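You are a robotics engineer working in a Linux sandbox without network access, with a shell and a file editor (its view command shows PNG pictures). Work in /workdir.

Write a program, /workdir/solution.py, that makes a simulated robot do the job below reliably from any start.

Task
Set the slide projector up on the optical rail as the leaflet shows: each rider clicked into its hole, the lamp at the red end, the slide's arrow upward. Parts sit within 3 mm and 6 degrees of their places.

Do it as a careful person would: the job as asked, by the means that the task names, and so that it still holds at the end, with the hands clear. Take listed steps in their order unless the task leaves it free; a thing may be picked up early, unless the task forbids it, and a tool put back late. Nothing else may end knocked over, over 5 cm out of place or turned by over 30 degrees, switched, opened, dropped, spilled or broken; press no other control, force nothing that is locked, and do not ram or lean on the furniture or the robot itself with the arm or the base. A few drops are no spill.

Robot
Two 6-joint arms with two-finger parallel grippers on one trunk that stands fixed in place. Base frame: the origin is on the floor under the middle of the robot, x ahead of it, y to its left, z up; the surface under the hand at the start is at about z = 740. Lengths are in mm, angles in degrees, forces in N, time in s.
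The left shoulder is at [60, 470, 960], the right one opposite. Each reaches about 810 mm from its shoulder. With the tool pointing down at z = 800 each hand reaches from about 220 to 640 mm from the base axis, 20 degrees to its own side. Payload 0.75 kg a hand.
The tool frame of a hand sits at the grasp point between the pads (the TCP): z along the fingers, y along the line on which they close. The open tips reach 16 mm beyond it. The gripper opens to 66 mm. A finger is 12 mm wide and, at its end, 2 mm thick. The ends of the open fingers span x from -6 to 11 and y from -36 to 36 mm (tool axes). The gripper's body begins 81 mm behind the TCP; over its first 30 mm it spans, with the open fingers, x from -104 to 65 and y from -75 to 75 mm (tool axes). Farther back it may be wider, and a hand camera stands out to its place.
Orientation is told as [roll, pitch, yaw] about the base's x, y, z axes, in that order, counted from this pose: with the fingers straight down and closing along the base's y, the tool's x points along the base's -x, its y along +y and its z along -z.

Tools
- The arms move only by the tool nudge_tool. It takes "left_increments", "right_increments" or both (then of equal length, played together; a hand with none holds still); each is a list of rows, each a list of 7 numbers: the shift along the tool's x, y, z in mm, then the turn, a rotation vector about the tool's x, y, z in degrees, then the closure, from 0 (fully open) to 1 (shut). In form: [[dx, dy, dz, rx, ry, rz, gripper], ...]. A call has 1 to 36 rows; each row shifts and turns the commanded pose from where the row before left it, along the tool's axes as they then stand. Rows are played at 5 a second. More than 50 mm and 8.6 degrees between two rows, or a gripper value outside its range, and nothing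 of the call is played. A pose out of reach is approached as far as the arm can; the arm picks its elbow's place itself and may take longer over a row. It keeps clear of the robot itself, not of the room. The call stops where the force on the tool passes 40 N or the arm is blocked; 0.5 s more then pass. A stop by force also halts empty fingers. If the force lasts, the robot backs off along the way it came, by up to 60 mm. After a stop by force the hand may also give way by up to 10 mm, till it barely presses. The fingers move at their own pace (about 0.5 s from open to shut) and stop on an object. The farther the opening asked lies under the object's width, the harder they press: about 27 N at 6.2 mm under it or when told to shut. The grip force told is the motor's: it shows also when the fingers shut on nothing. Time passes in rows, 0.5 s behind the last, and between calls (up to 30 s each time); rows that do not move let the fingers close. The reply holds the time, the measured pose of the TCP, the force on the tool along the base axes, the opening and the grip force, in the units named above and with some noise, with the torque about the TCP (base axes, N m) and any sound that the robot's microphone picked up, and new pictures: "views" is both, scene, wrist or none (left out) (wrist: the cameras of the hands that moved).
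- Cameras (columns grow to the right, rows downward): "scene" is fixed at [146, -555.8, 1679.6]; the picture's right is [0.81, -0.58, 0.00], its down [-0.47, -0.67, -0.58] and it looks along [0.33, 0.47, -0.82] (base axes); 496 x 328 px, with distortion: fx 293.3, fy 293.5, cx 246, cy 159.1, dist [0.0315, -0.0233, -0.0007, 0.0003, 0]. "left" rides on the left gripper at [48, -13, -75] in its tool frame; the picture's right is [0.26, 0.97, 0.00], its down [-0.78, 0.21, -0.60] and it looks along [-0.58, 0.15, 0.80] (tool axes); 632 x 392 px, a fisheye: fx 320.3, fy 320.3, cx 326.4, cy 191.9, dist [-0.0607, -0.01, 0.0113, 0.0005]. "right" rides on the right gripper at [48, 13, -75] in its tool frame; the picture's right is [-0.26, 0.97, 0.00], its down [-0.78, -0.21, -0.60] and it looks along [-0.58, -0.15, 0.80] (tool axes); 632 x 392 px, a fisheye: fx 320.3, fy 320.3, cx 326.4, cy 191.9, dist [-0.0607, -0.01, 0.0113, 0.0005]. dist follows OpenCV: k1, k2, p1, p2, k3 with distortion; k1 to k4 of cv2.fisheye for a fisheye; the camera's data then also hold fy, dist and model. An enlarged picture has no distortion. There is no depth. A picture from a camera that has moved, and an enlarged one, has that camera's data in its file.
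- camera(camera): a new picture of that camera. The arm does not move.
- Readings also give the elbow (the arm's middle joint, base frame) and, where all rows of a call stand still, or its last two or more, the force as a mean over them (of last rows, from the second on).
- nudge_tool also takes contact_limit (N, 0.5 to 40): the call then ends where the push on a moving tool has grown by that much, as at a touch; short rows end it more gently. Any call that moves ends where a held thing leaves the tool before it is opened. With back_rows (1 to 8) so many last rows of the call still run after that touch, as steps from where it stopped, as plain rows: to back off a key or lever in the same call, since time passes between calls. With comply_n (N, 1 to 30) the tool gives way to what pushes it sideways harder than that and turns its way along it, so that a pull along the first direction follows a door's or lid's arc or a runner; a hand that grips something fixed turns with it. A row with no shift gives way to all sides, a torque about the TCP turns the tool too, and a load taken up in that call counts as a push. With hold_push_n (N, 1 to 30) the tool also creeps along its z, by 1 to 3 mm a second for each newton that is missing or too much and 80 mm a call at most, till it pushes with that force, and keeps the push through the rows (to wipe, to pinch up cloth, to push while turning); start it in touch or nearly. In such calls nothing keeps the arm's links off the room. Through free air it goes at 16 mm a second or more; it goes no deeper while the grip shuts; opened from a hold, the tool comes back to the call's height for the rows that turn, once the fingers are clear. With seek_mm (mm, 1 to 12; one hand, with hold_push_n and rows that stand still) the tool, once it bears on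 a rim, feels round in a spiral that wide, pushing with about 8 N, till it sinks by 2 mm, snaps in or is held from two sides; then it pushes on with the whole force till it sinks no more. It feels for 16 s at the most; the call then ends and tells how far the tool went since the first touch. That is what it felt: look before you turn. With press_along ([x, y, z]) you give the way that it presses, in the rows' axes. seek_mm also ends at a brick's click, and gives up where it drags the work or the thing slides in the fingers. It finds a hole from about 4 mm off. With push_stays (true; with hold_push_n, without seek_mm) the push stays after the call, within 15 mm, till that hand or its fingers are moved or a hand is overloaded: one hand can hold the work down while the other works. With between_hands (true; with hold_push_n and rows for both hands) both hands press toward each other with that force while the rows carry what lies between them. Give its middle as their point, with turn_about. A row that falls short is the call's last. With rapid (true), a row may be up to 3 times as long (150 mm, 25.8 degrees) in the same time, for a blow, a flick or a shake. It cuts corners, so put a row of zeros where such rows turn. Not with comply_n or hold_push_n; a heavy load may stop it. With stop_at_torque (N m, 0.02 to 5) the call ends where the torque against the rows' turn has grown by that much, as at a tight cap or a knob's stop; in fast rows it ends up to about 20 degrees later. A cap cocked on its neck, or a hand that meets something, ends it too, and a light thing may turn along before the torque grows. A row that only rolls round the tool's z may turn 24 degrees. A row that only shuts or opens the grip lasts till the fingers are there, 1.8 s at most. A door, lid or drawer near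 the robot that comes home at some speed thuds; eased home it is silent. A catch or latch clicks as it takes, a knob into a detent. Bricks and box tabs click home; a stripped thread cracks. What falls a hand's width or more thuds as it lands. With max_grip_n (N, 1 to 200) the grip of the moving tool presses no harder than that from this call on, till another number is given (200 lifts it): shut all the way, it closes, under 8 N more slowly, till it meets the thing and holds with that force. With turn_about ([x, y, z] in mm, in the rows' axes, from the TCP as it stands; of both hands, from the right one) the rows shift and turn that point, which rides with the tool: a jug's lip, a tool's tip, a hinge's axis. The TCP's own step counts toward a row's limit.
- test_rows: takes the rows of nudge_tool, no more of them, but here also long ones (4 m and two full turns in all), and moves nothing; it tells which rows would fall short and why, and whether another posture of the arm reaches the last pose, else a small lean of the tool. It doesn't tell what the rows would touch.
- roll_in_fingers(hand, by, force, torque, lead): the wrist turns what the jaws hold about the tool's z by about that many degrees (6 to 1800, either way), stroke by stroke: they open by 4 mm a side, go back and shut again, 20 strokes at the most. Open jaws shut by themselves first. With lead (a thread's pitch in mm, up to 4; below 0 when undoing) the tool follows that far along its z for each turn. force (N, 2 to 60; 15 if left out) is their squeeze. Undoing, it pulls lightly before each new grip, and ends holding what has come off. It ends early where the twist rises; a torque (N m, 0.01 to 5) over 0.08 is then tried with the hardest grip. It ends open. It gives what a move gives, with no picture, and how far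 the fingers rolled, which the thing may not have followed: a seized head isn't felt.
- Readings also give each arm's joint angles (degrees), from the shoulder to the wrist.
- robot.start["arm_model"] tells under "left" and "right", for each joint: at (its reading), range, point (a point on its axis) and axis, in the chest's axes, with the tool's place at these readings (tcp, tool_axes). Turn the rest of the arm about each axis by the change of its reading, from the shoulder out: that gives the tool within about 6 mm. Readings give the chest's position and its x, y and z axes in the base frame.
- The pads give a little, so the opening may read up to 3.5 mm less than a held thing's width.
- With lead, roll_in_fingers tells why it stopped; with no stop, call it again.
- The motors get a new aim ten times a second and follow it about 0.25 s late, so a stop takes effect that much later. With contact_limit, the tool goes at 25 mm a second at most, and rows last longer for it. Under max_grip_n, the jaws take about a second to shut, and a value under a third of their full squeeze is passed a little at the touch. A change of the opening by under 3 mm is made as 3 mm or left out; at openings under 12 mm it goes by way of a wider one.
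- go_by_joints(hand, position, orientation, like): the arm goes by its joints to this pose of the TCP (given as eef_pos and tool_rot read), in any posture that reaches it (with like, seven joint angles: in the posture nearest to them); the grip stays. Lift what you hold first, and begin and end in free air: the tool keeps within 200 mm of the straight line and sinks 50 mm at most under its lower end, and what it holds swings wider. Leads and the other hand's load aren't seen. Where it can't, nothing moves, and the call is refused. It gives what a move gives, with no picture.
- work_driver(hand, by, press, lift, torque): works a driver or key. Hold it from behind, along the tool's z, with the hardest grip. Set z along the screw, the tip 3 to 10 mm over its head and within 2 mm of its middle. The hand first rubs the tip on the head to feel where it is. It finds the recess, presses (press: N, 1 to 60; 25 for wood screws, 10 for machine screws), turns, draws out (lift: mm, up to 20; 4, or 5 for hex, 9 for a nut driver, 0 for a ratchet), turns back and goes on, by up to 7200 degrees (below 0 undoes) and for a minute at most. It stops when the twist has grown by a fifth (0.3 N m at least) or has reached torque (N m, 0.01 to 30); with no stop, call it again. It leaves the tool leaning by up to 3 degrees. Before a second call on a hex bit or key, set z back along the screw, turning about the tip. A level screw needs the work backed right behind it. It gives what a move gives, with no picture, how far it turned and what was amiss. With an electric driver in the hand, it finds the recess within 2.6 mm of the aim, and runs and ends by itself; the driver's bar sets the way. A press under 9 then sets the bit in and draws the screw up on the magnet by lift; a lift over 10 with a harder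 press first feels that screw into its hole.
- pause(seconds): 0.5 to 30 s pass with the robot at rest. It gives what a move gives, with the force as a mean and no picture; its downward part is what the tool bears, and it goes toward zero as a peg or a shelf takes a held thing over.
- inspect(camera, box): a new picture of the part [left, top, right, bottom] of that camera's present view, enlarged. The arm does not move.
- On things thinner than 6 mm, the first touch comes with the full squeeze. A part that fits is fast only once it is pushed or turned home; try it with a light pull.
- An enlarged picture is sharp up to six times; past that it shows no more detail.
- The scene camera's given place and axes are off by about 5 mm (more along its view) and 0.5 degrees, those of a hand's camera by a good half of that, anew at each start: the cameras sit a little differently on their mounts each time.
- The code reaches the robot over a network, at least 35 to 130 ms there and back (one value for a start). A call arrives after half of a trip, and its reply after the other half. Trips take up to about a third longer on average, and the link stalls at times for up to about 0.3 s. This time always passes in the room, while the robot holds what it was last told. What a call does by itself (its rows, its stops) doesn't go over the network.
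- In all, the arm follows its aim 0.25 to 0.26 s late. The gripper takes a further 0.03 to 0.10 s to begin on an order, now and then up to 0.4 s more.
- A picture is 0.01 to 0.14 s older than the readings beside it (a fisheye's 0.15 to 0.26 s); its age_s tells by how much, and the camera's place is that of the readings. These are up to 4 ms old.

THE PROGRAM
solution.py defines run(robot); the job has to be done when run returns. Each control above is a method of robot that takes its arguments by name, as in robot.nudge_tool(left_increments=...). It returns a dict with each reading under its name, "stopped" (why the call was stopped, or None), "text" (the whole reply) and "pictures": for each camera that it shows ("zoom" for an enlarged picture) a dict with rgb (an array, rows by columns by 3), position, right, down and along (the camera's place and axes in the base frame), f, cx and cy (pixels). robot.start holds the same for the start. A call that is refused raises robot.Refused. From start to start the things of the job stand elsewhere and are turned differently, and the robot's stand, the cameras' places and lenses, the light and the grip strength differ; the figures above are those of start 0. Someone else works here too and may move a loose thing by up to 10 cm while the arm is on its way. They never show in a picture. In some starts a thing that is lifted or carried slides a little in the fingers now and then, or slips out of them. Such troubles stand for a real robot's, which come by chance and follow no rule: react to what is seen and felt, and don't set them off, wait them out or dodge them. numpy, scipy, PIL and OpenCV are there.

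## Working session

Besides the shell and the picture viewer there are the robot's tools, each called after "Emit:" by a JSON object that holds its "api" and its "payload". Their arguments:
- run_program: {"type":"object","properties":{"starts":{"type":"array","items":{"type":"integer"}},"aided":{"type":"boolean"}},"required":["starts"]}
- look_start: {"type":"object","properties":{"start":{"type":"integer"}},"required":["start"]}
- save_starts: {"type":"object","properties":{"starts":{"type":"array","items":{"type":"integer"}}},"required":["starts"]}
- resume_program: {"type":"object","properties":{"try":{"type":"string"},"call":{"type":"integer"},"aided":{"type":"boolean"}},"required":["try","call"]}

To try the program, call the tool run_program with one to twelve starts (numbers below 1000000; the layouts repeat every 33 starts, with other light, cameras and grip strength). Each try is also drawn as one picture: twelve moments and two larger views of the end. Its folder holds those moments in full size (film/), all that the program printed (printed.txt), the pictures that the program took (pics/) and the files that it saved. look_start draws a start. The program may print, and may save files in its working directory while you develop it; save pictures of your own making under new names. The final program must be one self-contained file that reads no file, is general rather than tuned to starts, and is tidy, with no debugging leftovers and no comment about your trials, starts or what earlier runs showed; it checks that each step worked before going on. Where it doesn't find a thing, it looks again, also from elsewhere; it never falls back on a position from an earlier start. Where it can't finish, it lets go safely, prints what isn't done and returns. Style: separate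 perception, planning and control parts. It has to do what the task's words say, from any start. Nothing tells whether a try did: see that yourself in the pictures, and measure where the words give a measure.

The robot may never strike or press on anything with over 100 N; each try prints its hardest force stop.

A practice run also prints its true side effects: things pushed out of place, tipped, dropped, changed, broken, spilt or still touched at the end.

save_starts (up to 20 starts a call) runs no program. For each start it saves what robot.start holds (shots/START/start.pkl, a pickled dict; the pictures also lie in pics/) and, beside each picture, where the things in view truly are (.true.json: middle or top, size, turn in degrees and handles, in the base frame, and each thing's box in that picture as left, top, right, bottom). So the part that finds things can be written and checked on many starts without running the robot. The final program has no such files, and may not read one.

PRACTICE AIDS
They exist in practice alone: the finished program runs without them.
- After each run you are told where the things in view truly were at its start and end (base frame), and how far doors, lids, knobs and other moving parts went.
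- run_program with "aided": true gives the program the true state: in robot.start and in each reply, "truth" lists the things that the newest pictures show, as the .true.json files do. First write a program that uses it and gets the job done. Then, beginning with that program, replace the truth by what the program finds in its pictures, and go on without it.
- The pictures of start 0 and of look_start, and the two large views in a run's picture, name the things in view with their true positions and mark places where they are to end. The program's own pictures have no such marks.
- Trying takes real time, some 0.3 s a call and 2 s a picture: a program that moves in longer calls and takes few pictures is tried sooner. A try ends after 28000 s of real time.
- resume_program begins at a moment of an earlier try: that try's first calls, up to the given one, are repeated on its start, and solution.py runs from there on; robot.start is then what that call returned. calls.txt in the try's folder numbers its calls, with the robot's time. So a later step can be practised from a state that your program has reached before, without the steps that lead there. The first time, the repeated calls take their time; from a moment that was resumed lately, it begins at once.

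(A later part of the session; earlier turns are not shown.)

```bash
cd /workdir && cat src/80_hand.py
```

```text
class Handler:
    """Picks parts up, puts them down and seats them, steering by the camera of the same hand."""

    HOVER = 15.0
    PROBES = ((0, 0), (0, 0), (1, 0), (-1, 0), (0, 0.9), (0, -0.9))

    def __init__(self, mover):
        self.mover, self.scene = mover, mover.scene

    def sight(self, arm, part, *spreads):
        """Measures a part's pose from close by, trying each spread in turn."""
        scene = self.scene
        view = arm.eye.glance() if part is scene.rail else arm.eye.study(part.corners, 15)
        others = scene.neighbours(part.middle, part) + part.stands
        for deviations in spreads:
            fit = view.match(part.kind.shape, part.frame, deviations, others)
            if (fit.support if part is scene.rail else belief(view, part.kind, fit, others)) > CONVINCING:
                step, part.frame = step_between(part.frame, fit.frame), fit.frame
                if length(step[:3]) > 18 or length(step[3:]) > 10:
                    raise Trouble(f"the {part.kind.name} has shifted")
                return
        scene.lose(part)
        raise Trouble(f"the {part.kind.name} is not where it was")

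    def grip(self, hold):
        """Goes to a part and closes the fingers on it."""
        arm, part = hold.arm, hold.part
        part.setbacks[arm, hold.pinch] += 1
        self.mover.move(arm, part.frame @ hold.grasp @ shift(z=-STAND_OFF - 10), opening_for(hold.width))
        self.sight(arm, part, [6, 6, 6, 2, 2, 2.5], [14, 14, 14, 8, 8, 8])
        arm.travel([part.frame @ hold.grasp @ shift(z=-STAND_OFF + 5)], 12, rest=1)
        tight = opening_for(hold.width) - hold.width < 12
        if tight:
            self.sight(arm, part, [1.5, 1.5, 1.5, 1, 1, 1])
        for back in (30, 22, 14, 7, 0) if tight else (27, 14, 5, 0):
            arm.inch(PAD, apply(part.frame @ hold.grasp, PAD - back * EZ), (1, 1, 0.7))
        hold.grasp = inverse(part.frame) @ arm.pose
        arm.set_fingers(0)
        if not -4 < arm.opening - hold.width < 2.5 or arm.opening < 1.2:
            self.release(arm, hold.width)
            raise Trouble(f"the fingers did not close right on the {part.kind.name}")
        part.setbacks[arm, hold.pinch] -= 1

    def pick(self, hold):
        arm, part = hold.arm, hold.part
        self.grip(hold)
        self.scene.empty_stands += part.stands
        rise = part.kind.entry + 8 if part.seat else 26
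        self.mover.hold, part.seat = hold, None
        self.shift_load(apply(arm.pose, self.tip), np.linspace(0, rise, 4)[1:], rest=1)
        self.weigh_up(arm.eye.study(self.load_corners(), 8))

    @property
    def tip(self):
        """The middle of the held part's foot, in the tool frame."""
        return inverse(self.mover.hold.grasp)[:3, 3]

    def height_over(self, point):
        return apply(self.mover.hold.arm.pose, self.tip)[2] - point[2]

    def load_corners(self):
        hold = self.mover.hold
        hold.part.frame = hold.arm.pose @ inverse(hold.grasp)
        return hold.part.corners

    def shift_load(self, base, heights, rest=0):
        """Takes the held part's foot to these heights over a point, one after the other."""
        for index, height in enumerate(heights, 1):
            self.mover.hold.arm.inch(self.tip, base + height * EZ, rest=rest * (index == len(heights)))

    def has_load(self):
        hold = self.mover.hold
        return hold is not None and hold.arm.opening > max(hold.width - 5, 1.2)

    def weigh_up(self, view):
        """Measures how the held part sits in the fingers."""
        hold = self.mover.hold
        arm, part = hold.arm, hold.part
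        for deviations in ([2, 1.5, 2, 2, 3, 2], [6, 2, 6, 4, 14, 4]) if self.has_load() else ():
            fit = view.match(part.kind.shape, arm.pose @ inverse(hold.grasp),
                             spread_at(shift(*-PAD) @ inverse(hold.grasp), deviations))
            if belief(view, part.kind, fit) > CONVINCING - 0.08:
                part.frame, hold.grasp = fit.frame, inverse(fit.frame) @ arm.pose
                return
        raise Trouble(f"the {part.kind.name} does not sit in the fingers as it should")

    def release(self, arm, width):
        self.mover.hold = None
        arm.set_fingers(opening_for(width))
        self.back_off(arm)

    @staticmethod
    def back_off(arm):
        arm.travel([arm.links.pulled_in(arm.pose @ shift(z=-back)) for back in (15, 30, STAND_OFF + 10)], 16, rest=1)

    def set_down(self, frame):
        hold = self.mover.hold
        self.mover.move(hold.arm, shift(z=30) @ frame @ hold.grasp)
        self.weigh_up(hold.arm.eye.study(self.load_corners(), 8))
        hold.arm.travel([shift(z=18) @ frame @ hold.grasp], 12)
        self.lower(apply(frame, hold.part.kind.shape.corners)[..., 2].min())

    def lower(self, floor):
        """Lets the held part straight down to this height and lets go of it."""
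        hold = self.mover.hold
        drop = self.load_corners()[:, 2].min() - floor
        self.shift_load(apply(hold.arm.pose, self.tip) - drop * EZ, (min(drop, 10), 3, -2))
        self.load_corners()
        self.release(hold.arm, hold.width)

    def find_seat(self, view, seat, part, expected=None):
        """Measures a seat's pose with a part over it.

        Unless it was just measured, the whole assembly is fitted first; then the part that bears the seat, alone.
        """
        scene, host = self.scene, self.scene.host(seat)
        deviations = [0.7, 0.7, 0.7, 0.4, 0.4, 0.5]
        if expected is None:
            fit = view.match(scene.assembly(seat.frame), scene.rail.frame @ seat.frame, [5, 5, 1.5, 0.4, 0.4, 1.5],
                             [(part.kind.shape, part.frame)])
            if fit.support < 0.5:
                scene.rail.lost = True
                raise Trouble("the rail is not where it was")
            scene.place_rail(fit.frame @ inverse(seat.frame))
            wobble = 0.4 if host.kind in (RAIL, RIDER) else 1.0
            expected, deviations = fit.frame, [1.5, 1.5, 1.5, wobble, wobble, 0.8]
        fit = view.match(scene.assembly(seat.frame, [host]), expected, deviations, scene.neighbours(expected[:3, 3], host))
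        if fit.support < 0.35 and fit.count > 25:
            scene.lose(host)
            raise Trouble(f"the {host.kind.name} is not where it was")
        return fit.frame

    def line_up(self, seat, expected=None):
        """Measures the held part and its seat in one picture. Gives the seat's pose."""
        hold = self.mover.hold
        corners, eye = self.load_corners(), hold.arm.eye
        view = eye.glance() if expected is None else eye.study([*corners, expected[:3, 3] - 20 * EZ], 20)
        self.weigh_up(view)
        return self.find_seat(view, seat, hold.part, expected)

    def offer(self, goal, entry):
        """Lowers the held part onto the seat's rim, steering all the way. Tells whether it went in."""
        arm, gap = self.mover.hold.arm, self.height_over(goal) - entry
        for _ in range(8):
            gap = 2.5 + 0.55 * (gap - 2.5)
            self.shift_load(goal, [entry + gap])
            miss = apply(arm.pose, self.tip) - goal
            gap = min(gap, miss[2] - entry)
            if gap < 1 or (gap < 5 and length(miss[:2]) < 0.7):
                break
        self.shift_load(goal, [entry - 2, entry - 5.5])
        for force in (10, 13):
            if entry - 5 < self.height_over(goal) < entry - 1:
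                arm.lean(force, self.tip)
        return self.height_over(goal) < entry - 4

    def bear_down(self, arm, point):
        """Pushes a rider down till it clicks or gives no more. Tells whether it clicked, and how far it gave."""
        clicks, heights = arm.clicks, []
        for force in (14, 24, 32, 32, 32):
            arm.lean(force, point)
            heights.append(apply(arm.pose, point)[2])
            if arm.clicks > clicks or (len(heights) > 2 and heights[0] - heights[-1] < 1):
                break
        arm.lean(2, point)
        return arm.clicks > clicks, heights[0] - apply(arm.pose, point)[2]

    def push_home(self, goal):
        """Slides the held part down its seat. Tells whether it went."""
        arm, part = self.mover.hold.arm, self.mover.hold.part
        if part.kind is RIDER:
            part.fast, give = self.bear_down(arm, self.tip)
            return part.fast or give > 1.5
        height = np.inf
        while 1 < self.height_over(goal) < height - 2:
            height = self.height_over(goal)
            self.shift_load(goal, [max(height - 8, -1)])
        for force in (8, 12, 14):
            if force == 8 or self.height_over(goal) > 1.5:
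                arm.lean(force, self.tip)
        arm.lean(2, self.tip)
        return self.height_over(goal) < 8

    def insert(self, stop):
        hold, entry = self.mover.hold, self.mover.hold.part.kind.entry
        arm, place = hold.arm, self.scene.rail.frame @ stop.seat.frame
        twin = max(hold.part.kind.twins, key=lambda twin: (stop.twist @ twin)[2, 2] + 0.1 * np.trace(twin))
        hold.grasp, twist = inverse(twin) @ hold.grasp, stop.twist @ twin
        self.mover.move(arm, shift(z=entry + self.HOVER + 16) @ place @ twist @ hold.grasp)
        place = self.line_up(stop.seat)
        for probe in self.PROBES:
            for extra in (3, 0):
                arm.travel([shift(z=entry + self.HOVER + extra) @ place @ twist @ hold.grasp], 10, rest=1)
                place = self.line_up(stop.seat, place)
                if length(step_between(place @ twist, hold.part.frame)[3:]) < 1.6:
                    break
            if self.offer(apply(place, (*probe, 0)), entry) and self.push_home(place[:3, 3]):
                break
            self.shift_load(apply(arm.pose, self.tip), [12, self.HOVER + 14])
        else:
            raise Trouble(f"the {stop.seat.name} did not go in")
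        self.load_corners()
        self.release(arm, hold.width)
        self.confirm(arm, hold.part, stop.seat, twist)

    def press(self, hold):
        """Presses a rider that has not clicked yet with the fingertips on its top."""
        arm, rider = hold.arm, hold.part
        seat, top = rider.seat, np.array([0, 0, RIDER_SHAPE.high[:, 2].max()])
        tip = min(FINGER_HULLS[0][:2], key=lambda corner: apply(hold.grasp, corner)[2])
        stance = shift(*top - apply(hold.grasp, tip)) @ hold.grasp
        self.mover.move(arm, shift(z=40) @ rider.frame @ stance)
        self.sight(arm, rider, [6, 6, 6, 2, 2, 2.5])
        arm.set_fingers(17)
        for gap in (22, 12, 5, 0):
            arm.inch(tip, apply(rider.frame, top) + gap * EZ)
        rider.fast = self.bear_down(arm, tip)[0]
        self.back_off(arm)
        arm.set_fingers(FULL_OPENING)
        self.confirm(arm, rider, seat, rider.twist)

    def confirm(self, arm, part, seat, twist):
        """Checks in a picture that a part is home in its seat."""
        scene = self.scene
        part.seat, part.frame = None, scene.rail.frame @ seat.frame @ twist
        view = arm.eye.study([*part.corners, part.frame[:3, 3] - 20 * EZ], 30)
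        place = self.find_seat(view, seat, part)
        others = [(scene.assembly(seat.frame), place)]
        fit = view.match(part.kind.shape, place @ twist, [1, 1, 3, 2, 2, 2], others)
        if not part.fast and belief(view, part.kind, fit, others) < CONVINCING - 0.08:
            scene.lose(part)
        else:
            seen = scene.rail.frame @ seat.frame @ inverse(place) @ fit.frame
            scene.put(part, part.frame if part.fast else seen, 4.2 if part.kind is RIDER else 2.8)
        if part.seat is not seat:
            raise Trouble(f"the {seat.name} is not home")

    def haul(self, hold, frames):
        """Slides the rail along these poses, bearing most of its weight."""
        arm, rail = hold.arm, hold.part
        planned = rail.frame
        self.grip(hold)
        rail.lost = True
        grasps = [blend(inverse(planned) @ arm.pose, hold.grasp, share) for share in np.linspace(0, 1, len(frames))]
        arm.travel([shift(z=8) @ frame @ grasp for frame, grasp in zip(frames, grasps)], 14)
        for height in (4, 0):
            arm.inch(PAD, apply(frames[-1] @ hold.grasp, PAD) + height * EZ)
        self.scene.place_rail(arm.pose @ inverse(hold.grasp))
        rail.lost = True
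        arm.lean(0, PAD)
        self.release(arm, hold.width)
```

```bash
cd /workdir && cat src/90_job.py src/60_arm.py
```

```text
# =============================================================================
# The job
# =============================================================================

class Builder:
    """Works through the leaflet, and gets out of trouble where a step fails."""

    TRIES = 9
    HARDEST = 45.0

    def __init__(self, robot):
        link = Link(robot)
        self.arms = [Arm(link, "left"), Arm(link, "right")]
        self.scene = Scene()
        self.mover = Mover(self.arms, self.scene)
        self.scout, self.handler = Scout(self.mover), Handler(self.mover)
        self.troubles = 0

    def persist(self, step, *arguments):
        """Repeats a step till it says that nothing is left to do."""
        for _ in range(self.TRIES):
            try:
                self.recover()
                finished = step(*arguments)
                self.troubles = 0
                if finished:
                    return
            except Trouble as trouble:
                print(f"Trying again: {trouble}.")
                self.troubles += 1

    def recover(self):
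        """Gets the hands clear after trouble, and looks for what is lost."""
        mover, scene, handler, hold = self.mover, self.scene, self.handler, self.mover.hold
        if hold:
            hold.arm.play([], rest=4)
            if not handler.has_load():
                handler.load_corners()
                part, mover.hold = hold.part, None
                part.frame = lay(part.kind.shape, part.frame[:3, :3], part.middle, scene.floors(part.middle)[0])
                scene.lose(part)
            elif self.troubles > 2:
                self.put_away()
        for arm in mover.away:
            if self.troubles and not mover.hold and Obstacles(scene).cost(arm.pose[None], arm.opening)[0] > 0:
                handler.release(arm, arm.opening - 8)
        if scene.rail.lost:
            self.scout.relocate_rail()
        for part in scene.parts:
            if part.lost and not part.sought:
                self.put_away()
                self.scout.search_for(part)

    def put_away(self):
        """Lays down what is held, as it is held, on the nearest free spot."""
        hold, scene = self.mover.hold, self.scene
        if hold is None:
            return
        self.handler.load_corners()
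        part, shape = hold.part, hold.part.kind.shape
        spot = min((apply(stop.frame, shape.middle) for stop in table_stops(scene, part, [hold.arm] * 2)),
                   key=lambda spot: length(spot - part.middle), default=part.middle)
        floor, shoulder = scene.floors(spot)[0], hold.arm.links.shoulder
        attitude = turn(EZ * (heading(spot - shoulder) - heading(part.middle - shoulder))) @ part.frame[:3, :3]
        self.mover.move(hold.arm, lay(shape, attitude, spot, floor + 30) @ hold.grasp)
        self.handler.lower(floor)
        scene.lose(part)

    def carry(self, parts, goals_of):
        """Takes the handiest of these parts one leg toward its goals. Gives the stop, or None if there is no way."""
        scene, handler = self.scene, self.handler
        if self.mover.hold is None:
            leg = min((plan_carry(scene, part, self.arms, goals_of(part)) for part in parts), key=lambda leg: leg.cost)
            if leg.cost > self.HARDEST:
                return None
            handler.pick(leg.hold)
        hold = self.mover.hold
        leg = plan_carry(scene, hold.part, self.arms, goals_of(hold.part), hold)
        if leg.cost > self.HARDEST:
            self.put_away()
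            raise Trouble(f"the {hold.part.kind.name} could not be brought to its place as it was held")
        if leg.stop.seat:
            handler.insert(leg.stop)
        else:
            handler.set_down(leg.stop.frame)
        return leg.stop

    def bring_rail(self):
        move = RailPlanner(self.scene, self.arms).next_move()
        if move is None:
            return True
        hold, frames, blockers = move
        if not blockers:
            self.put_away()
            self.handler.haul(hold, frames)
            return False
        swept = np.any([length(GROUND.places - frame[:2, 3]) < 170 for frame in frames], axis=0)
        return self.carry(blockers, lambda part: [
            stop for stop in table_stops(self.scene, part, self.arms, swept) if stop.frame[2] @ part.frame[2] > 0.6]) is None

    def fill(self, seat):
        scene = self.scene
        if scene.is_done(seat):
            part = scene.occupant(seat)
            if part.kind is not RIDER or part.fast or part.setbacks[seat] > 1:
                return True
            part.setbacks[seat] += 1
            self.handler.press(plan_carry(scene, part, self.arms, [Stop(part.frame)]).hold)
            return False
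        parts = [part for part in scene.parts
                 if part.kind is seat.kind and not part.lost and not (part.seat and scene.is_done(part.seat))]
        if not parts or not scene.is_ready(seat):
            return True
        first = min(parts, key=lambda part: part.middle @ scene.rail.frame[:3, 0])
        parts = [part for part in parts if nearest_arm(self.arms, part.middle) is nearest_arm(self.arms, first.middle)]
        return self.carry(parts, lambda part: [stop for stop in seat_stops(scene, part)
                                               if stop.seat is seat and seat.accepts(part.kind, stop.twist)]) is None

    def build(self):
        self.scout.survey()
        self.persist(self.bring_rail)
        for seat in self.scene.seats * 2:
            self.persist(self.fill, seat)
        self.put_away()
        for arm in self.arms:
            self.mover.park(arm)
        undone = [seat.name for seat in self.scene.seats if not self.scene.is_done(seat)]
        print("Not done: " + ", ".join(undone) if undone else "The projector is set up.")


def run(robot):
    Builder(robot).build()
# =============================================================================
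# Control: moving the arms
# =============================================================================

class Trouble(Exception):
    """A step did not work out."""


class Link:
    """The line to the robot. Keeps the latest readings."""

    def __init__(self, robot):
        self.robot = robot
        self.readings = robot.start

    def call(self, tool, **arguments):
        try:
            reply = getattr(self.robot, tool)(**arguments)
        except self.robot.Refused as refusal:
            raise Trouble(f"{tool} was refused: {refusal}") from refusal
        if "left_eef_pos" in reply:
            self.readings = reply
        return reply


class Arm:
    """One arm. Poses are true ones: the readings, corrected by the joints' calibrated offsets."""

    STIFFNESS = np.array([1.5, 4.5, 4.5, 0.85, 2.0, 0.3])
    USUAL_SAG = np.array([0, -0.3, 0.1, 0, 0, 0])

    def __init__(self, link, name):
        self.link, self.name = link, name
        start = link.robot.start
        self.links = Kinematics(start["arm_model"][name], np.array(start["chest position"]))
        self.side = np.sign(self.links.shoulder[1])
        self.offsets = np.zeros(6)
        self.aim = self.links.solve(self.read_pose)
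        self.closure = 0.0
        self.clicks = 0
        self.sag = np.zeros(6)
        self.slack = np.array([0.14, 0.82, 0.36])
        self.eye = Eye(self)

    def reading(self, key):
        return self.link.readings[f"{self.name}_{key}"]

    @property
    def read_pose(self):
        rotation = Rotation.from_euler("xyz", self.reading("tool_rot"), degrees=True).as_matrix()
        return pose(rotation @ DOWN, self.reading("eef_pos"))

    @property
    def joints(self):
        return self.links.solve(self.read_pose)

    @property
    def pose(self):
        return self.links.forward(self.joints + self.offsets)

    @property
    def opening(self):
        return self.reading("grip_width")

    def joints_for(self, frame):
        return self.links.solve(frame) - self.offsets

    def rows_through(self, aims, pace):
        """Rows that take the aim through these joint angles, by at most pace mm a row."""
        rows = []
        for aim in aims:
            for count in itertools.count(max(1, int(np.ceil(abs(aim - self.aim).max() / 12)))):
                frames = self.links.forward(np.linspace(self.aim, aim, count + 1))
                steps = np.array([step_between(a, b) for a, b in zip(frames, frames[1:])])
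                if length(steps[:, :3]).max() <= pace and length(steps[:, 3:]).max() <= min(8.4, 1 + pace / 4):
                    break
            rows += [[*step, self.closure] for step in steps.tolist()]
            self.aim = np.array(aim)
        return rows

    def play(self, rows, rest=0):
        rows = rows + [[0.0] * 6 + [self.closure]] * rest
        for first in range(0, len(rows), 36):
            reply = self.link.call("nudge_tool", **{f"{self.name}_increments": rows[first:first + 36]})
            self.clicks += "snap" in reply["text"] or "click" in reply["text"]
            if reply["stopped"]:
                self.forget_aim()
                raise Trouble(f"the {self.name} arm was stopped: {reply['stopped']}")

    def set_fingers(self, opening):
        closure = float(np.clip(1 - opening / FULL_OPENING, 0, 1))
        if closure != self.closure:
            self.closure = closure
            self.play([], rest=2)

    def forget_aim(self):
        """For when the robot has changed the commanded pose by itself."""
        self.aim = self.joints
        self.sag = np.zeros(6)

    def travel(self, frames, pace=45.0, rest=0):
        """Moves through these poses, straight in joint space, each big joint led by its slack."""
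        stations, aims = [self.joints] + [self.joints_for(frame) for frame in frames], []
        self.sag = self.USUAL_SAG.copy()
        for start, end in zip(stations, stations[1:]):
            lead = self.sag + np.r_[np.clip((end - start)[:3] / 0.3, -1, 1) * self.slack, 0, 0, 0]
            aims += [end + lead] if aims else [start + lead, end + lead]
        self.play(self.rows_through(aims, pace), rest)
        self.note_lag(stations[-2])

    def inch(self, point, target, weights=(1, 1, 0.3), rest=0):
        """One short shift that takes a point of the tool to the target.

        The three big joints stick till their aim leads them by their slack, while the wrist follows at once.
        """
        joints = self.joints
        lead = (self.aim - joints - self.sag)[:3]
        to_aims = np.linalg.inv(self.links.jacobian(self.aim))[:, :3]
        to_point = self.links.jacobian(joints + self.offsets, point)[:3] * np.array(weights)[:, None]
        wanted = (target - apply(self.pose, point)) * weights

        def attempt(ways):
            response = (to_point * [*abs(ways), 1, 1, 1]) @ to_aims
            missing = wanted + to_point[:, :3] @ (abs(ways) * (ways * self.slack - lead))
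            move = np.linalg.solve(response.T @ response + 1e-3 * np.eye(3), response.T @ missing)
            change = to_aims @ move
            swallowed = np.clip(lead + change[:3], -self.slack, self.slack) - lead
            change[:3] -= swallowed
            doubt = 0.15 * to_point[:, :3] * swallowed * (abs(change[:3]) > 1e-6)
            return np.sum((to_point @ change - wanted) ** 2) + np.sum(doubt ** 2) + 1e-3 * move @ move, move

        move = min((attempt(np.array(ways)) for ways in itertools.product((-1, 0, 1), repeat=3)), key=lambda a: a[0])[1]
        aimed = self.links.forward(self.aim)
        count = int(length(move) // 14) + 1
        self.aim = self.links.solve(shift(*move) @ aimed)
        self.play([[*(move @ aimed[:3, :3] / count).tolist(), 0.0, 0.0, 0.0, self.closure]] * count, rest)
        self.note_lag(joints, lead)

    def note_lag(self, joints_before, lead_before=None):
        """Works out where in its slack each big joint stands, and learns the slack when a joint turns round."""
        gap, moved = (self.aim - self.joints)[:3], (self.joints - joints_before)[:3]
        ways = np.sign(moved) * (abs(moved) > [0.06, 0.1, 0.15])
        lead = gap - self.sag[:3]
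        if lead_before is not None:
            surplus = np.where(ways != 0, ways * lead - self.slack, np.maximum(abs(lead) - self.slack, 0))
            self.slack = np.clip(self.slack + 0.15 * np.clip(surplus, -0.4, 0.4) * (lead * lead_before < 0), 0.03, 1.3)
        self.sag[:3] = gap - np.where(ways != 0, ways * self.slack, np.clip(lead, -self.slack, self.slack))

    def lean(self, force, point):
        """Pushes straight down with a point of the tool, by aiming the soft joints past where they stand."""
        joints = self.joints
        give = -force * np.degrees(self.links.jacobian(joints + self.offsets, point)[2]) / 1000 / self.STIFFNESS
        self.sag = self.USUAL_SAG.copy()
        self.play(self.rows_through([joints + self.sag + share * give for share in (0.8, 1)], 8))
```

```bash
cd /workdir && cat src/70_scout.py src/55_haul.py
```

```text
class Mover:
    """Takes one arm at a time across the table, with the other one parked."""

    PARK = [12, -5, 92, 0, 108, 0]

    def __init__(self, arms, scene):
        self.arms, self.scene = arms, scene
        self.away = list(arms)
        self.hold = None

    def move(self, arm, frame, opening=FULL_OPENING):
        """Moves an arm to a pose. Empty fingers take the opening while they are high above everything."""
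        for other in [other for other in self.away if other is not arm]:
            self.park(other)
        self.away = [arm]
        self.fly(arm, frame, opening)

    def park(self, arm):
        self.fly(arm, arm.links.forward(self.PARK), FULL_OPENING)
        self.away = [other for other in self.away if other is not arm]

    def fly(self, arm, frame, opening):
        if self.scene.ground is None:
            frames = [frame]
        elif self.hold and self.hold.arm is arm:
            load = apply(inverse(self.hold.grasp), self.hold.part.kind.shape.corners)
            frames = route(arm, Obstacles(self.scene, self.hold.part), frame, np.vstack([gripper_skin(arm.opening), *load]))
        else:
            frames = route(arm, Obstacles(self.scene), frame, np.vstack([gripper_skin(arm.opening), gripper_skin(opening)]))
            if abs(arm.opening - opening) > 2:
                arm.travel(frames[:-1])
                arm.set_fingers(opening)
                frames = frames[-1:]
        arm.travel(frames, rest=1)


class Scout:
    """Moves the hand cameras about to find things."""

    LOOKOUTS = ((10, -22), (10, 3), (30, 0), (30, -22), (50, -15), (50, 5))
    OTHER_LOOKOUTS = ((18, 15), (18, -10), (40, -10), (40, 15), (58, -5))
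    SIDES = ((25, 15), (-35, 20), (70, 5))

    def __init__(self, mover):
        self.mover, self.arms, self.scene = mover, mover.arms, mover.scene
        self.calibration = Calibration(self.arms)

    def look_round(self, arm, lookouts):
        views = []
        for swivel, tilt in lookouts:
            self.mover.move(arm, arm.links.forward([swivel, -5, 92, 0, 93 - tilt, 0]))
            views.append(arm.eye.glance())
        return views

    def go_to_see(self, arm, target, bearing, tilt, distance):
        obstacles = self.scene.ground and Obstacles(self.scene, self.mover.hold and self.mover.hold.part)
        self.mover.move(arm, viewpoint(arm, obstacles, target, bearing, tilt, distance))

    def spot_rail(self, views, shape=RAIL_SHAPE):
        """The first of these overviews that shows the rail and its red end, with the fit."""
        for view in views:
            for guess in guess_rail(view, self.calibration.table):
                fit = find_rail(view, shape, [guess @ half for half in HALF_TURNS], 2.5)
                if is_rail(fit) and (any(part.seat for part in self.scene.parts)
                                     or colour_share(view, RAIL, fit.frame) > 0.08):
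                    return view, fit
        return None

    def calibrate(self, arm, views, landmark=None):
        """Finds the arm's joint offsets from the rail, seen from several sides. Adds these views to the others."""
        sighting = self.spot_rail(views[::-1]) or self.spot_rail(self.look_round(arm, self.OTHER_LOOKOUTS)[::-1])
        if sighting is None:
            raise Trouble("the rail was not found")
        view, fit = sighting
        calibration, landmark = self.calibration, landmark or Landmark(fit.frame, 0)
        calibration.add(view, landmark, fit)
        for bearing, tilt in ((60, 30), (0, 10), (-60, 30)):
            self.go_to_see(arm, landmark.frame(calibration.table)[:3, 3] + 17 * EZ, bearing, tilt, 300)
            views.append(arm.eye.glance())
            fit = find_rail(views[-1], RAIL_SHAPE, [landmark.frame(calibration.table)], 2)
            if is_rail(fit):
                calibration.add(views[-1], landmark, fit)
        return landmark

    def survey(self):
        views, landmark = [], None
        for arm in self.arms:
            own = self.look_round(arm, self.LOOKOUTS)
            arm.eye.grey = table_colour(own, self.calibration.table)
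            landmark = self.calibrate(arm, own, landmark)
            views += own
        self.scene.ground = Ground(views, self.calibration.table)
        self.scene.place_rail(landmark.frame(self.calibration.table))
        self.find_lost(views, 3)

    def examine(self, kind, place, guess=None):
        """Looks closely at a place, from several sides unless one look is plain. Notes a lost part that is there."""
        arm, scene = nearest_arm(self.arms, place), self.scene
        proof = 0
        for bearing, tilt in self.SIDES:
            self.go_to_see(arm, place, bearing, tilt, 270)
            view, others = arm.eye.study(place, kind.shape.radius + 35), scene.neighbours(place)
            found = [recognise(view, kind, place, floor, others) for floor in scene.floors(place)]
            if guess is not None:
                fit = view.match(kind.shape, guess, [6, 6, 6, 6, 6, 6], others)
                found.append((belief(view, kind, fit, others) + proof, fit.frame))
            score, guess = max(((score * is_possible(kind.shape, frame, scene.ground.table, others), frame)
                                for score, frame in found), key=lambda entry: entry[0])
            place = apply(guess, kind.shape.middle)
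            if score < 0.45 or any(length(part.middle - place) < 15 for part in scene.parts if not part.lost):
                return
            if score > CONVINCING + 0.16:
                scene.put(scene.lost_part(kind, place), arrow_up(view, guess) if kind is SLIDE else guess)
                return
            proof = 0.12 * (score > CONVINCING + 0.04)

    def find_lost(self, views, spare, near=None):
        """Examines the likeliest places for the lost parts, a few more of them than parts are lost."""
        scene, tried = self.scene, []
        for _ in range(1 + spare):
            leads = []
            for kind, count in Counter(part.kind for part in scene.parts if part.lost).items():
                places = (place for place in propose(views, kind, scene.ground, scene.solids(), near)
                          if all(other is not kind or length(spot[:2] - place[:2]) > 25 for other, spot in tried))
                leads += [(kind, place) for place in itertools.islice(places, count)]
            tried += leads
            side = next(iter(self.mover.away), self.arms[0]).side
            for kind, place in sorted(leads, key=lambda lead: -side * lead[1][1]):
                self.examine(kind, place)

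    def search_for(self, part):
        """Looks for a lost part: where it was last, round about there, and then all over the table."""
        if part.frame is not None:
            place, views = part.middle, []
            arm = nearest_arm(self.arms, place)
            self.examine(part.kind, place, part.frame)
            for bearing in (-40, 40) if part.lost else ():
                self.go_to_see(arm, np.r_[place[:2], self.scene.ground.table + 20], bearing, 0, 380)
                views.append(arm.eye.glance())
            if views:
                self.find_lost(views, 2, place)
        if part.lost:
            self.find_lost([view for arm in self.arms for view in self.look_round(arm, self.OTHER_LOOKOUTS)], 4)
        part.sought = True

    def relocate_rail(self):
        """Measures the rail's place anew, looking farther afield if it is not where it should be."""
        scene, hold = self.scene, self.mover.hold
        arm, shape = hold.arm if hold else nearest_arm(self.arms, scene.rail.middle), scene.assembly(spin())
        for bearing in (0, 50, -50):
            self.go_to_see(arm, scene.rail.middle, bearing, 5, 360)
            view = arm.eye.glance()
            fit = find_rail(view, shape, [scene.rail.frame @ spin(z=yaw) for yaw in (-8, 0, 8)], 1.5)
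            sighting = (view, fit) if is_rail(fit) else self.spot_rail([view], shape)
            if sighting:
                return scene.place_rail(sighting[1].frame)
        raise Trouble("the rail was not found")
def rail_points(places, points):
    """Where points of the rail lie on the table, for rail places given as x, y and yaw."""
    turned = np.exp(1j * np.radians(places[..., 2:])) * (np.array(points)[:, :2] @ [1, 1j])
    return places[..., None, :2] + np.stack([turned.real, turned.imag], -1)


class RailPlanner:
    """Finds a place for the rail at which both arms reach their seats, and the moves that take it there."""

    FEET = [(x, y) for x in (-136, -104, 104, 136) for y in (-60, 60)]
    ENDS = [(x, y) for x in (-165, 165) for y in (-15, 15)]
    OUTLINE = FEET + ENDS + [(x, y) for x in (-120, -60, 0, 60, 120) for y in (-22, 22)]

    def __init__(self, scene, arms):
        self.scene, self.arms, ground = scene, arms, scene.ground
        self.start = np.array([*scene.rail.frame[:2, 3], heading(scene.rail.frame[:3, 0])])
        self.floor, self.air = (depth_in(mask) - depth_in(~mask) for mask in (
            ground.top & (ground.boards + ground.strange == 0), ground.strange == 0))
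        self.gaps = {part: clear_of([part.corners]) for part in scene.loose() if length(part.middle[:2] - self.start[:2]) < 380}

    def frame(self, place):
        return pose(turn(EZ * place[2]), (*place[:2], self.scene.ground.table))

    def squeeze(self, places):
        rooms = (GROUND.at(room, rail_points(places, points)).min(-1)
                 for room, points in ((self.floor, self.FEET), (self.air, self.ENDS)))
        return sum((np.maximum(22 - room, 0) / 8) ** 2 for room in rooms)

    def in_the_way(self, places):
        """For each loose part nearby, whether it is in the way of the rail at each place."""
        outline = rail_points(places, self.OUTLINE)
        return {part: GROUND.at(gap, outline).min(-1) < 14 for part, gap in self.gaps.items()}

    def stretch(self, places):
        """How far the arms have to stretch to bring each part to its seat."""
        cost, parts = 0, self.scene.loose()
        for seat in self.scene.seats:
            if not self.scene.is_done(seat):
                arms = {nearest_arm(self.arms, part.middle) for part in parts if part.kind is seat.kind} or self.arms
                spots = rail_points(places, [seat.frame[:3, 3]])
                reach = np.min([length(spots[..., 0, :] - arm.links.shoulder[:2]) for arm in arms], axis=0)
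                cost = cost + (np.maximum(reach - 500, 0) / 100) ** 2
        return cost + (np.maximum(100 - GROUND.at(depth_in(self.scene.ground.top), rail_points(places, self.ENDS)), 0)
                       .max(-1) / 25) ** 2

    def berth(self):
        """The best place for the rail, or None where a move would not pay."""
        places = np.stack(np.meshgrid(np.arange(340, 560, 8), np.arange(-200, 201, 8), np.arange(0, 360, 10)), -1)
        places = places[self.squeeze(places) < 0.1]
        costs = self.stretch(places) + 0.3 * sum(self.in_the_way(places).values())
        costs += abs(wrap(places[:, 2] - self.start[2])) / 90
        if len(places) == 0 or self.stretch(self.start) < costs.min() + 4:
            return None
        return places[costs.argmin()].astype(float)

    def next_move(self):
        """The hold, the rail's poses and the parts to clear for the next move; None if it stays."""
        berth = self.berth()
        if berth is None:
            return None
        middle = (self.start[:2] + berth[:2]) / 2
        spots = [self.start[:2], berth[:2]]
        for lure in (middle, *(arm.links.shoulder[:2] for arm in self.arms)):
            appeal = np.minimum(np.minimum(self.floor + 16, self.air), 182) - length(GROUND.places - lure) / 5
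            spots.append(GROUND.places[np.unravel_index(
                np.where(length(GROUND.places - middle) < 150, appeal, -np.inf).argmax(), GROUND.size)])
        yaws = [self.start[2], *(berth[2] + np.arange(0, 360, 30))]
        nodes = np.array([(*spot, yaw) for spot in spots for yaw in yaws])
        steps = nodes - nodes[:, None]
        steps[..., 2] = wrap(steps[..., 2])
        paths = nodes[:, None, None] + steps[:, :, None] * np.linspace(0.1, 1, 10)[:, None]
        blockers = {part: hits.any(-1) for part, hits in self.in_the_way(paths).items()}
        links = 3 + self.squeeze(paths).sum(-1) / 2 + length(steps) / 200 + np.where(abs(steps[..., 2]) > 125, np.inf, 0)
        links += sum(hits * (1.5 if part.kind is RIDER else 12) for part, hits in blockers.items())

        rail, frames = self.scene.rail, np.array([self.frame(node) for node in nodes])
        holds = [hold for hold in holds_of(rail, self.arms) if hold.grasp[2, 2] < -0.75]
        costs = hold_costs(holds, frames, Obstacles(self.scene, rail)) + [hold.cost / 2 for hold in holds]
        rolls = np.array([hold.arm.links.solve(frames @ hold.grasp)[:, 5] for hold in holds]).T
        pairs = np.where(abs(rolls - rolls[:, None]) < 175, costs + costs[:, None], np.inf)
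        links += pairs.min(2)
        to_go = np.where((nodes == berth).all(1), 0, np.inf)
        for _ in range(3):
            to_go = np.minimum(to_go, (links + to_go).min(1))
        end = (links[0] + to_go).argmin()
        if not links[0, end] + to_go[end] < 200:
            return None
        count = int(length(steps[0, end] / [12, 12, 5])) + 2
        return (holds[pairs[0, end].argmin()],
                [self.frame(self.start + share * steps[0, end]) for share in np.linspace(0, 1, count)],
                [part for part, hits in blockers.items() if hits[0, end]])
```

```bash
cd /workdir && cat src/50_plan.py src/40_scene.py
```

```text
# =============================================================================
# Planning: grasps, routes, stops on the way, and the rail's place
# =============================================================================

FINE = Grid(2.0)
STAND_OFF = 45.0


class Obstacles:
    """Height maps of the scene, grown by several margins."""

    MARGINS = ((2, 0.3), (6, 2), (12, 5), (18, 12), (26, 20))

    def __init__(self, scene, without=None):
        ground = scene.ground
        heights = GROUND.at(ground.heights, FINE.places)
        boxes = [box for shape, frame in scene.solids(without) for box in apply(frame, shape.corners)]
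        for box in sorted(boxes, key=lambda box: box[:, 2].max()):
            FINE.paint(heights, box, box[:, 2].max())
        self.layers = np.dstack([cv2.dilate(heights, FINE.disc(radius)) + rise for radius, rise in self.MARGINS])
        self.unknown = ground.table + np.minimum(1.5 * depth_in(ground.strange), 260)
        self.table = ground.table

    def cost(self, frames, opening):
        """For each tool pose: 0 in the clear, more near things, infinite where the gripper would touch them."""
        skin = gripper_skin(opening)
        tiers = 2 * (skin[:, 2:] < -15) + np.arange(3)
        costs = []
        for batch in np.array_split(frames, len(frames) // 2000 + 1):
            points = skin @ batch[:, :3, :3].swapaxes(1, 2) + batch[:, None, :3, 3]
            tops = np.take_along_axis(FINE.at(self.layers, points), tiers[None], 2)
            depths = (tops - points[..., 2:]).max(1)
            doubt = np.maximum((GROUND.at(self.unknown, points) - points[..., 2]).max(1), 0) / 20
            costs.append(np.where(depths[:, 0] > 0, np.inf, np.clip(depths[:, 1:] / 4, 0, 1) @ [1.2, 0.4] + doubt))
        return np.concatenate(costs)

    def lift(self, points):
        """How far these points must rise to pass safely over everything."""
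        tops = np.maximum(FINE.at(self.layers, points)[:, -1], GROUND.at(self.unknown, points))
        return max((np.maximum(tops + 12, self.table + 62) - points[:, 2]).max(), 0)


def nearest_arm(arms, place):
    return min(arms, key=lambda arm: length(place[:2] - arm.links.shoulder[:2]))


def route(arm, obstacles, end, skin):
    """Tool poses that lead to the end pose, with these points of the tool above all obstacles."""
    links = arm.links
    first, last = links.solve(arm.pose), links.solve(end)
    frames = links.forward(np.linspace(first, last, 2 + int((abs(last - first) / [3, 4, 5, 7, 7, 7]).max())))
    heights = np.array([frame[2, 3] + obstacles.lift(apply(frame, skin)) for frame in frames])
    frames[:, 2, 3] = np.minimum(np.maximum.accumulate(heights), np.maximum.accumulate(heights[::-1])[::-1])
    return [*links.pulled_in(frames), end]


def viewpoint(arm, obstacles, target, bearing, tilt, distance):
    """A tool pose from which the camera sees the target, about from this side and at this slant."""
    mount, outward = arm.eye.mount[:3, 3], heading(target - arm.links.shoulder)
    frames, costs = [], []
    for way, slant, aside in itertools.product(range(-90, 91, 15), range(-10, 41, 10), (15, 25, 35, 45)):
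        rotation = turn(EZ * (outward + way)) @ turn(-EY * slant) @ DOWN
        ray = turn(unit(np.cross(mount, EZ)) * aside) @ EZ
        frames.append(pose(rotation, target - rotation @ (mount + distance * ray)))
        costs.append(((way - bearing) / 25) ** 2 + ((slant - tilt) / 12) ** 2 + ((aside - 22) / 18) ** 2
                     + max(slant + aside - 60, 0) + max(target[2] + 150 - frames[-1][2, 3], 0))
    frames = np.array(frames)
    costs += np.minimum(arm.links.strain(frames) + (3 * obstacles.cost(frames, FULL_OPENING) if obstacles else 0), 1e3)
    return arm.links.pulled_in(frames[costs.argmin()])


@cache
def grasps(kind):
    """For each pinch of a kind, the tool poses (part's frame) at which only the pads touch the part."""
    result = []
    for axis, point, width, _ in kind.pinches:
        tips = finger_skin([0], opening_for(width) - 4, 4, 1.5)
        skin = np.vstack([finger_skin(range(0, 64, 4), opening, 7, 1.5) for opening in (width + 1, opening_for(width))]
                         + [tips - EZ * back for back in range(-1, 60, 4)])
        frames = []
        for across, angle in itertools.product((axis, -axis), np.arange(0, 360, 7.5)):
            along = turn(axis * angle) @ np.roll(axis, 1)
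            frame = pose(np.column_stack([np.cross(across, along), across, along]), point) @ shift(*-PAD)
            if kind.shape.distance(apply(frame, skin)).min() > 0:
                frames.append(frame)
        result.append(np.reshape(frames, (-1, 4, 4)))
    return result


class Hold:
    """A way to hold a part: the arm, the number of the pinch, and the tool's pose in the part's frame."""

    def __init__(self, part, arm, pinch, grasp):
        self.part, self.arm, self.pinch, self.grasp = part, arm, pinch, grasp
        self.width = part.kind.pinches[pinch][2]

    @property
    def cost(self):
        return self.part.kind.pinches[self.pinch][3] + self.part.setbacks[self.arm, self.pinch]


class Stop:
    """A pose at which a part can be let go: on the table, or twisted so in a seat."""

    def __init__(self, frame, seat=None, twist=None):
        self.frame, self.seat, self.twist = frame, seat, twist


def holds_of(part, arms):
    return [Hold(part, arm, pinch, grasp) for arm in arms for pinch, frames in enumerate(grasps(part.kind))
            for grasp in frames]


def hold_costs(holds, frames, obstacles):
    """For each pose of the part and each hold, how hard it is to take or leave the part there."""
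    columns = []
    for (arm, _), group in itertools.groupby(holds, key=lambda hold: (hold.arm, hold.pinch)):
        group = list(group)
        tools = np.array(frames)[:, None] @ np.array([hold.grasp for hold in group])
        slant = angle_between(tools[..., :3, 2], -EZ)
        costs = np.where(slant < 95, (slant / 50) ** 4 + (tools[..., 2, 0] + 0.25) ** 2, np.inf)
        opening = opening_for(group[0].width)
        for term in (lambda frames: arm.links.strain(frames) / 2,
                     lambda frames: arm.links.strain(shift(z=group[0].part.kind.entry + 15) @ frames) / 2,
                     lambda frames: obstacles.cost(frames, opening),
                     lambda frames: obstacles.cost(frames @ shift(z=-0.6 * STAND_OFF), opening) / 3):
            live = costs < 15
            costs[live] += term(tools[live])
            costs[~live] = np.inf
        columns.append(costs)
    return np.hstack(columns)


def seat_stops(scene, part):
    return [Stop(scene.rail.frame @ seat.frame @ twist, seat, twist) for seat, twist in scene.openings(part)]


def table_stops(scene, part, arms, keep_clear=None):
    """Poses at which the part can lie on free, level spots within easy reach."""
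    ground, shape = scene.ground, part.kind.shape
    free = ground.top & (ground.strange == 0) & (ground.plain | (ground.boards == 0))
    free &= clear_of(box for other, frame in scene.solids(part) for box in apply(frame, other.corners)) > 0
    if keep_clear is not None:
        free &= ~keep_clear
    room = np.minimum(depth_in(free), 10 + depth_in(ground.boards) + depth_in(ground.boards == 0))
    cramp = np.maximum(shape.radius + 30 - room, 0) + np.where(room < 0.8 * shape.radius + 8, np.inf, 0)
    cramp += np.maximum(110 - depth_in(ground.top), 0)
    stretches = [abs(length(GROUND.places - arm.links.shoulder[:2]) - 470) / 5 for arm in arms]
    stops = []
    for stretch in 2 * [np.maximum(*stretches), *stretches]:
        cell = np.unravel_index((cramp + stretch).argmin(), GROUND.size)
        if np.isfinite(cramp[cell]):
            stops += [Stop(lay(shape, turn(EZ * yaw) @ face_down(side), GROUND.places[cell], ground.heights[cell]))
                      for side in part.kind.sides for yaw in range(0, 360, 30)]
            cramp[length(GROUND.places - GROUND.places[cell]) < 70] = np.inf
    return stops


class Leg:
    """One carry of a part, and the cost of the whole way that it begins."""

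    def __init__(self, cost, hold, stop):
        self.cost, self.hold, self.stop = cost, hold, stop


def plan_carry(scene, part, arms, goals, held=None):
    """The first leg of the cheapest way to one of the goals, by stops at which the grasp is changed."""
    if not goals:
        return Leg(np.inf, held, None)
    obstacles, holds = Obstacles(scene, part), holds_of(part, arms)
    hold_prices = np.array([hold.cost for hold in holds])
    first_holds = [held] if held else holds
    taking = np.zeros(1) if held else hold_prices + hold_costs(holds, [part.frame], obstacles)[0]
    stops, costs = goals, hold_costs(holds, [goal.frame for goal in goals], obstacles)
    to_go = np.array([length(turn_of(inverse(part.frame) @ goal.frame)) / 180 for goal in goals])
    to_go *= 1.5 if part.kind.fixture else 0.2

    def best_leg():
        leaving = hold_costs(first_holds, [stop.frame for stop in stops], obstacles) if held else costs
        totals = taking + leaving + to_go[:, None]
        row, column = np.unravel_index(totals.argmin(), totals.shape)
        return Leg(totals[row, column], first_holds[column], stops[row])

    leg = best_leg()
    if leg.cost > taking.min() + (costs + hold_prices + to_go[:, None]).min() + 2.5:
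        halts = table_stops(scene, part, arms) + ([] if part.kind is RIDER else seat_stops(scene, part))
        stops, costs = goals + halts, np.vstack([costs, hold_costs(holds, [halt.frame for halt in halts], obstacles)])
        to_go = np.r_[to_go, np.full(len(halts), np.inf)]
        prices = np.array([4 if stop.seat else 2.5 for stop in stops])
        for _ in range(4):
            to_go = np.minimum(to_go, prices + (costs + hold_prices + (costs + to_go[:, None]).min(0)).min(1))
        leg = best_leg()
    return leg
# =============================================================================
# The scene: what is known about the parts, and where the leaflet wants them
# =============================================================================

class Part:
    """One part. It is lost, loose, held, or in a seat (turned there by its twist)."""

    def __init__(self, kind):
        self.kind = kind
        self.frame, self.lost, self.sought = None, True, False
        self.seat, self.twist, self.fast = None, None, False
        self.setbacks = Counter()

    @property
    def middle(self):
        return apply(self.frame, self.kind.shape.middle)

    @property
    def corners(self):
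        return apply(self.frame, self.kind.shape.corners).reshape(-1, 3)

    @property
    def stands(self):
        return fixtures(self.kind, self.frame)


class Seat:
    """The place of one part on the rail; base is the seat of the part that carries it."""

    def __init__(self, kind, station, offset, base=None):
        self.kind, self.base = kind, base
        self.frame = offset if base is None else base.frame @ offset
        self.name = f"{kind.name} at station {station + 1}"

    def accepts(self, kind, twist):
        return (kind is self.kind and (kind is not SLIDE or twist[2, 2] > 0.5)
                and any(np.allclose(twist, twin, atol=1e-6) for twin in kind.twins))


def leaflet():
    """All seats, in the order of the leaflet's steps; stations count from the red end."""
    riders = [Seat(RIDER, i, shift(x, 0, 22)) for i, x in enumerate(HOLES)]
    stems = [Seat(kind, i, shift(z=18), riders[i]) for i, kind in enumerate((LAMP, HOLDER, HOLDER, HOLDER, SCREEN))]
    mounts = [Seat(kind, i, shift(21 if stems[i].kind is LAMP else 0, 0, 42), stems[i])
              for i, kind in enumerate((FILTER, CONDENSER, SLIDE, OBJECTIVE))]
    return riders + stems + mounts


class Scene:
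    def __init__(self):
        self.seats = leaflet()
        self.parts = [Part(seat.kind) for seat in self.seats]
        self.rail = Part(RAIL)
        self.empty_stands = []
        self.ground = None

    def occupant(self, seat):
        return next((part for part in self.parts if part.seat is seat), None)

    def is_done(self, seat):
        part = self.occupant(seat)
        return part is not None and seat.accepts(part.kind, part.twist)

    def is_ready(self, seat):
        return seat.base is None or self.is_done(seat.base)

    def loose(self):
        return [part for part in self.parts if not part.lost and part.seat is None]

    def place_rail(self, frame):
        self.rail.frame, self.rail.lost = pose(turn(EZ * heading(frame[:3, 0])), (*frame[:2, 3], self.ground.table)), False
        for part in self.parts:
            if part.seat:
                part.frame = self.rail.frame @ part.seat.frame @ part.twist

    def solids(self, without=None):
        """Shapes and poses of everything that is known to stand on the table, but for one part."""
        parts = [part for part in [self.rail, *self.parts] if not part.lost and part is not without]
        return [solid for part in parts for solid in [(part.kind.shape, part.frame), *part.stands]] + self.empty_stands

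    def neighbours(self, place, without=None):
        return [(shape, frame) for shape, frame in self.solids(without)
                if length(apply(frame, shape.middle) - place) < shape.radius + 90]

    def host(self, seat):
        return self.rail if seat.base is None else self.occupant(seat.base)

    def assembly(self, origin, parts=None):
        """The rail with all that is on it, or only some of these, as one shape counted from a pose on the rail."""
        parts = parts or [self.rail, *(part for part in self.parts if part.seat)]
        return Shape.joined([(part.kind.shape, inverse(self.rail.frame @ origin) @ part.frame) for part in parts])

    def openings(self, part):
        """The free seats that the part fits into, with each twist that fits."""
        quarters = [spin(z=angle) for angle in (0, 90, 180, 270)]
        twists = {RIDER.entry: HALF_TURNS, HOLDER.entry: quarters, SLIDE.entry: SLIDE.twins}[part.kind.entry]
        return [(seat, twist) for seat in self.seats for twist in twists
                if seat.kind.entry == part.kind.entry and self.is_ready(seat) and self.occupant(seat) in (None, part)]

    def floors(self, place):
        """The heights on which a part at this place may rest."""
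        floor = GROUND.at(self.ground.heights, place)
        if (abs(apply(inverse(self.rail.frame), place)[:2]) < (185, 40)).all():
            return [floor, floor + 28, floor + 56]
        return [floor]

    def lost_part(self, kind, place):
        """The lost part of this kind that was last nearest to a place."""
        return min((part for part in self.parts if part.lost and part.kind is kind),
                   key=lambda part: 1e3 if part.frame is None else length(part.middle - place))

    def put(self, part, frame, leeway=7.0):
        """Notes where a part was seen, and whether that is in a seat, or no more than leeway above it."""
        part.frame, part.lost, part.seat = frame, False, None
        for seat, twist in self.openings(part):
            home = self.rail.frame @ seat.frame @ twist
            miss = part.middle - apply(home, part.kind.shape.middle)
            if length(miss[:2]) < 5 and -7 < miss[2] < leeway and length(step_between(home, frame)[3:]) < 6:
                part.frame, part.seat, part.twist = home, seat, twist

    def lose(self, part):
        """Notes that a part, with all that it carried, is not where it was."""
        for other in self.parts:
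            if part.seat and other.seat and other.seat.base is part.seat:
                self.lose(other)
        part.lost, part.seat, part.sought, part.fast = True, None, False, False
```

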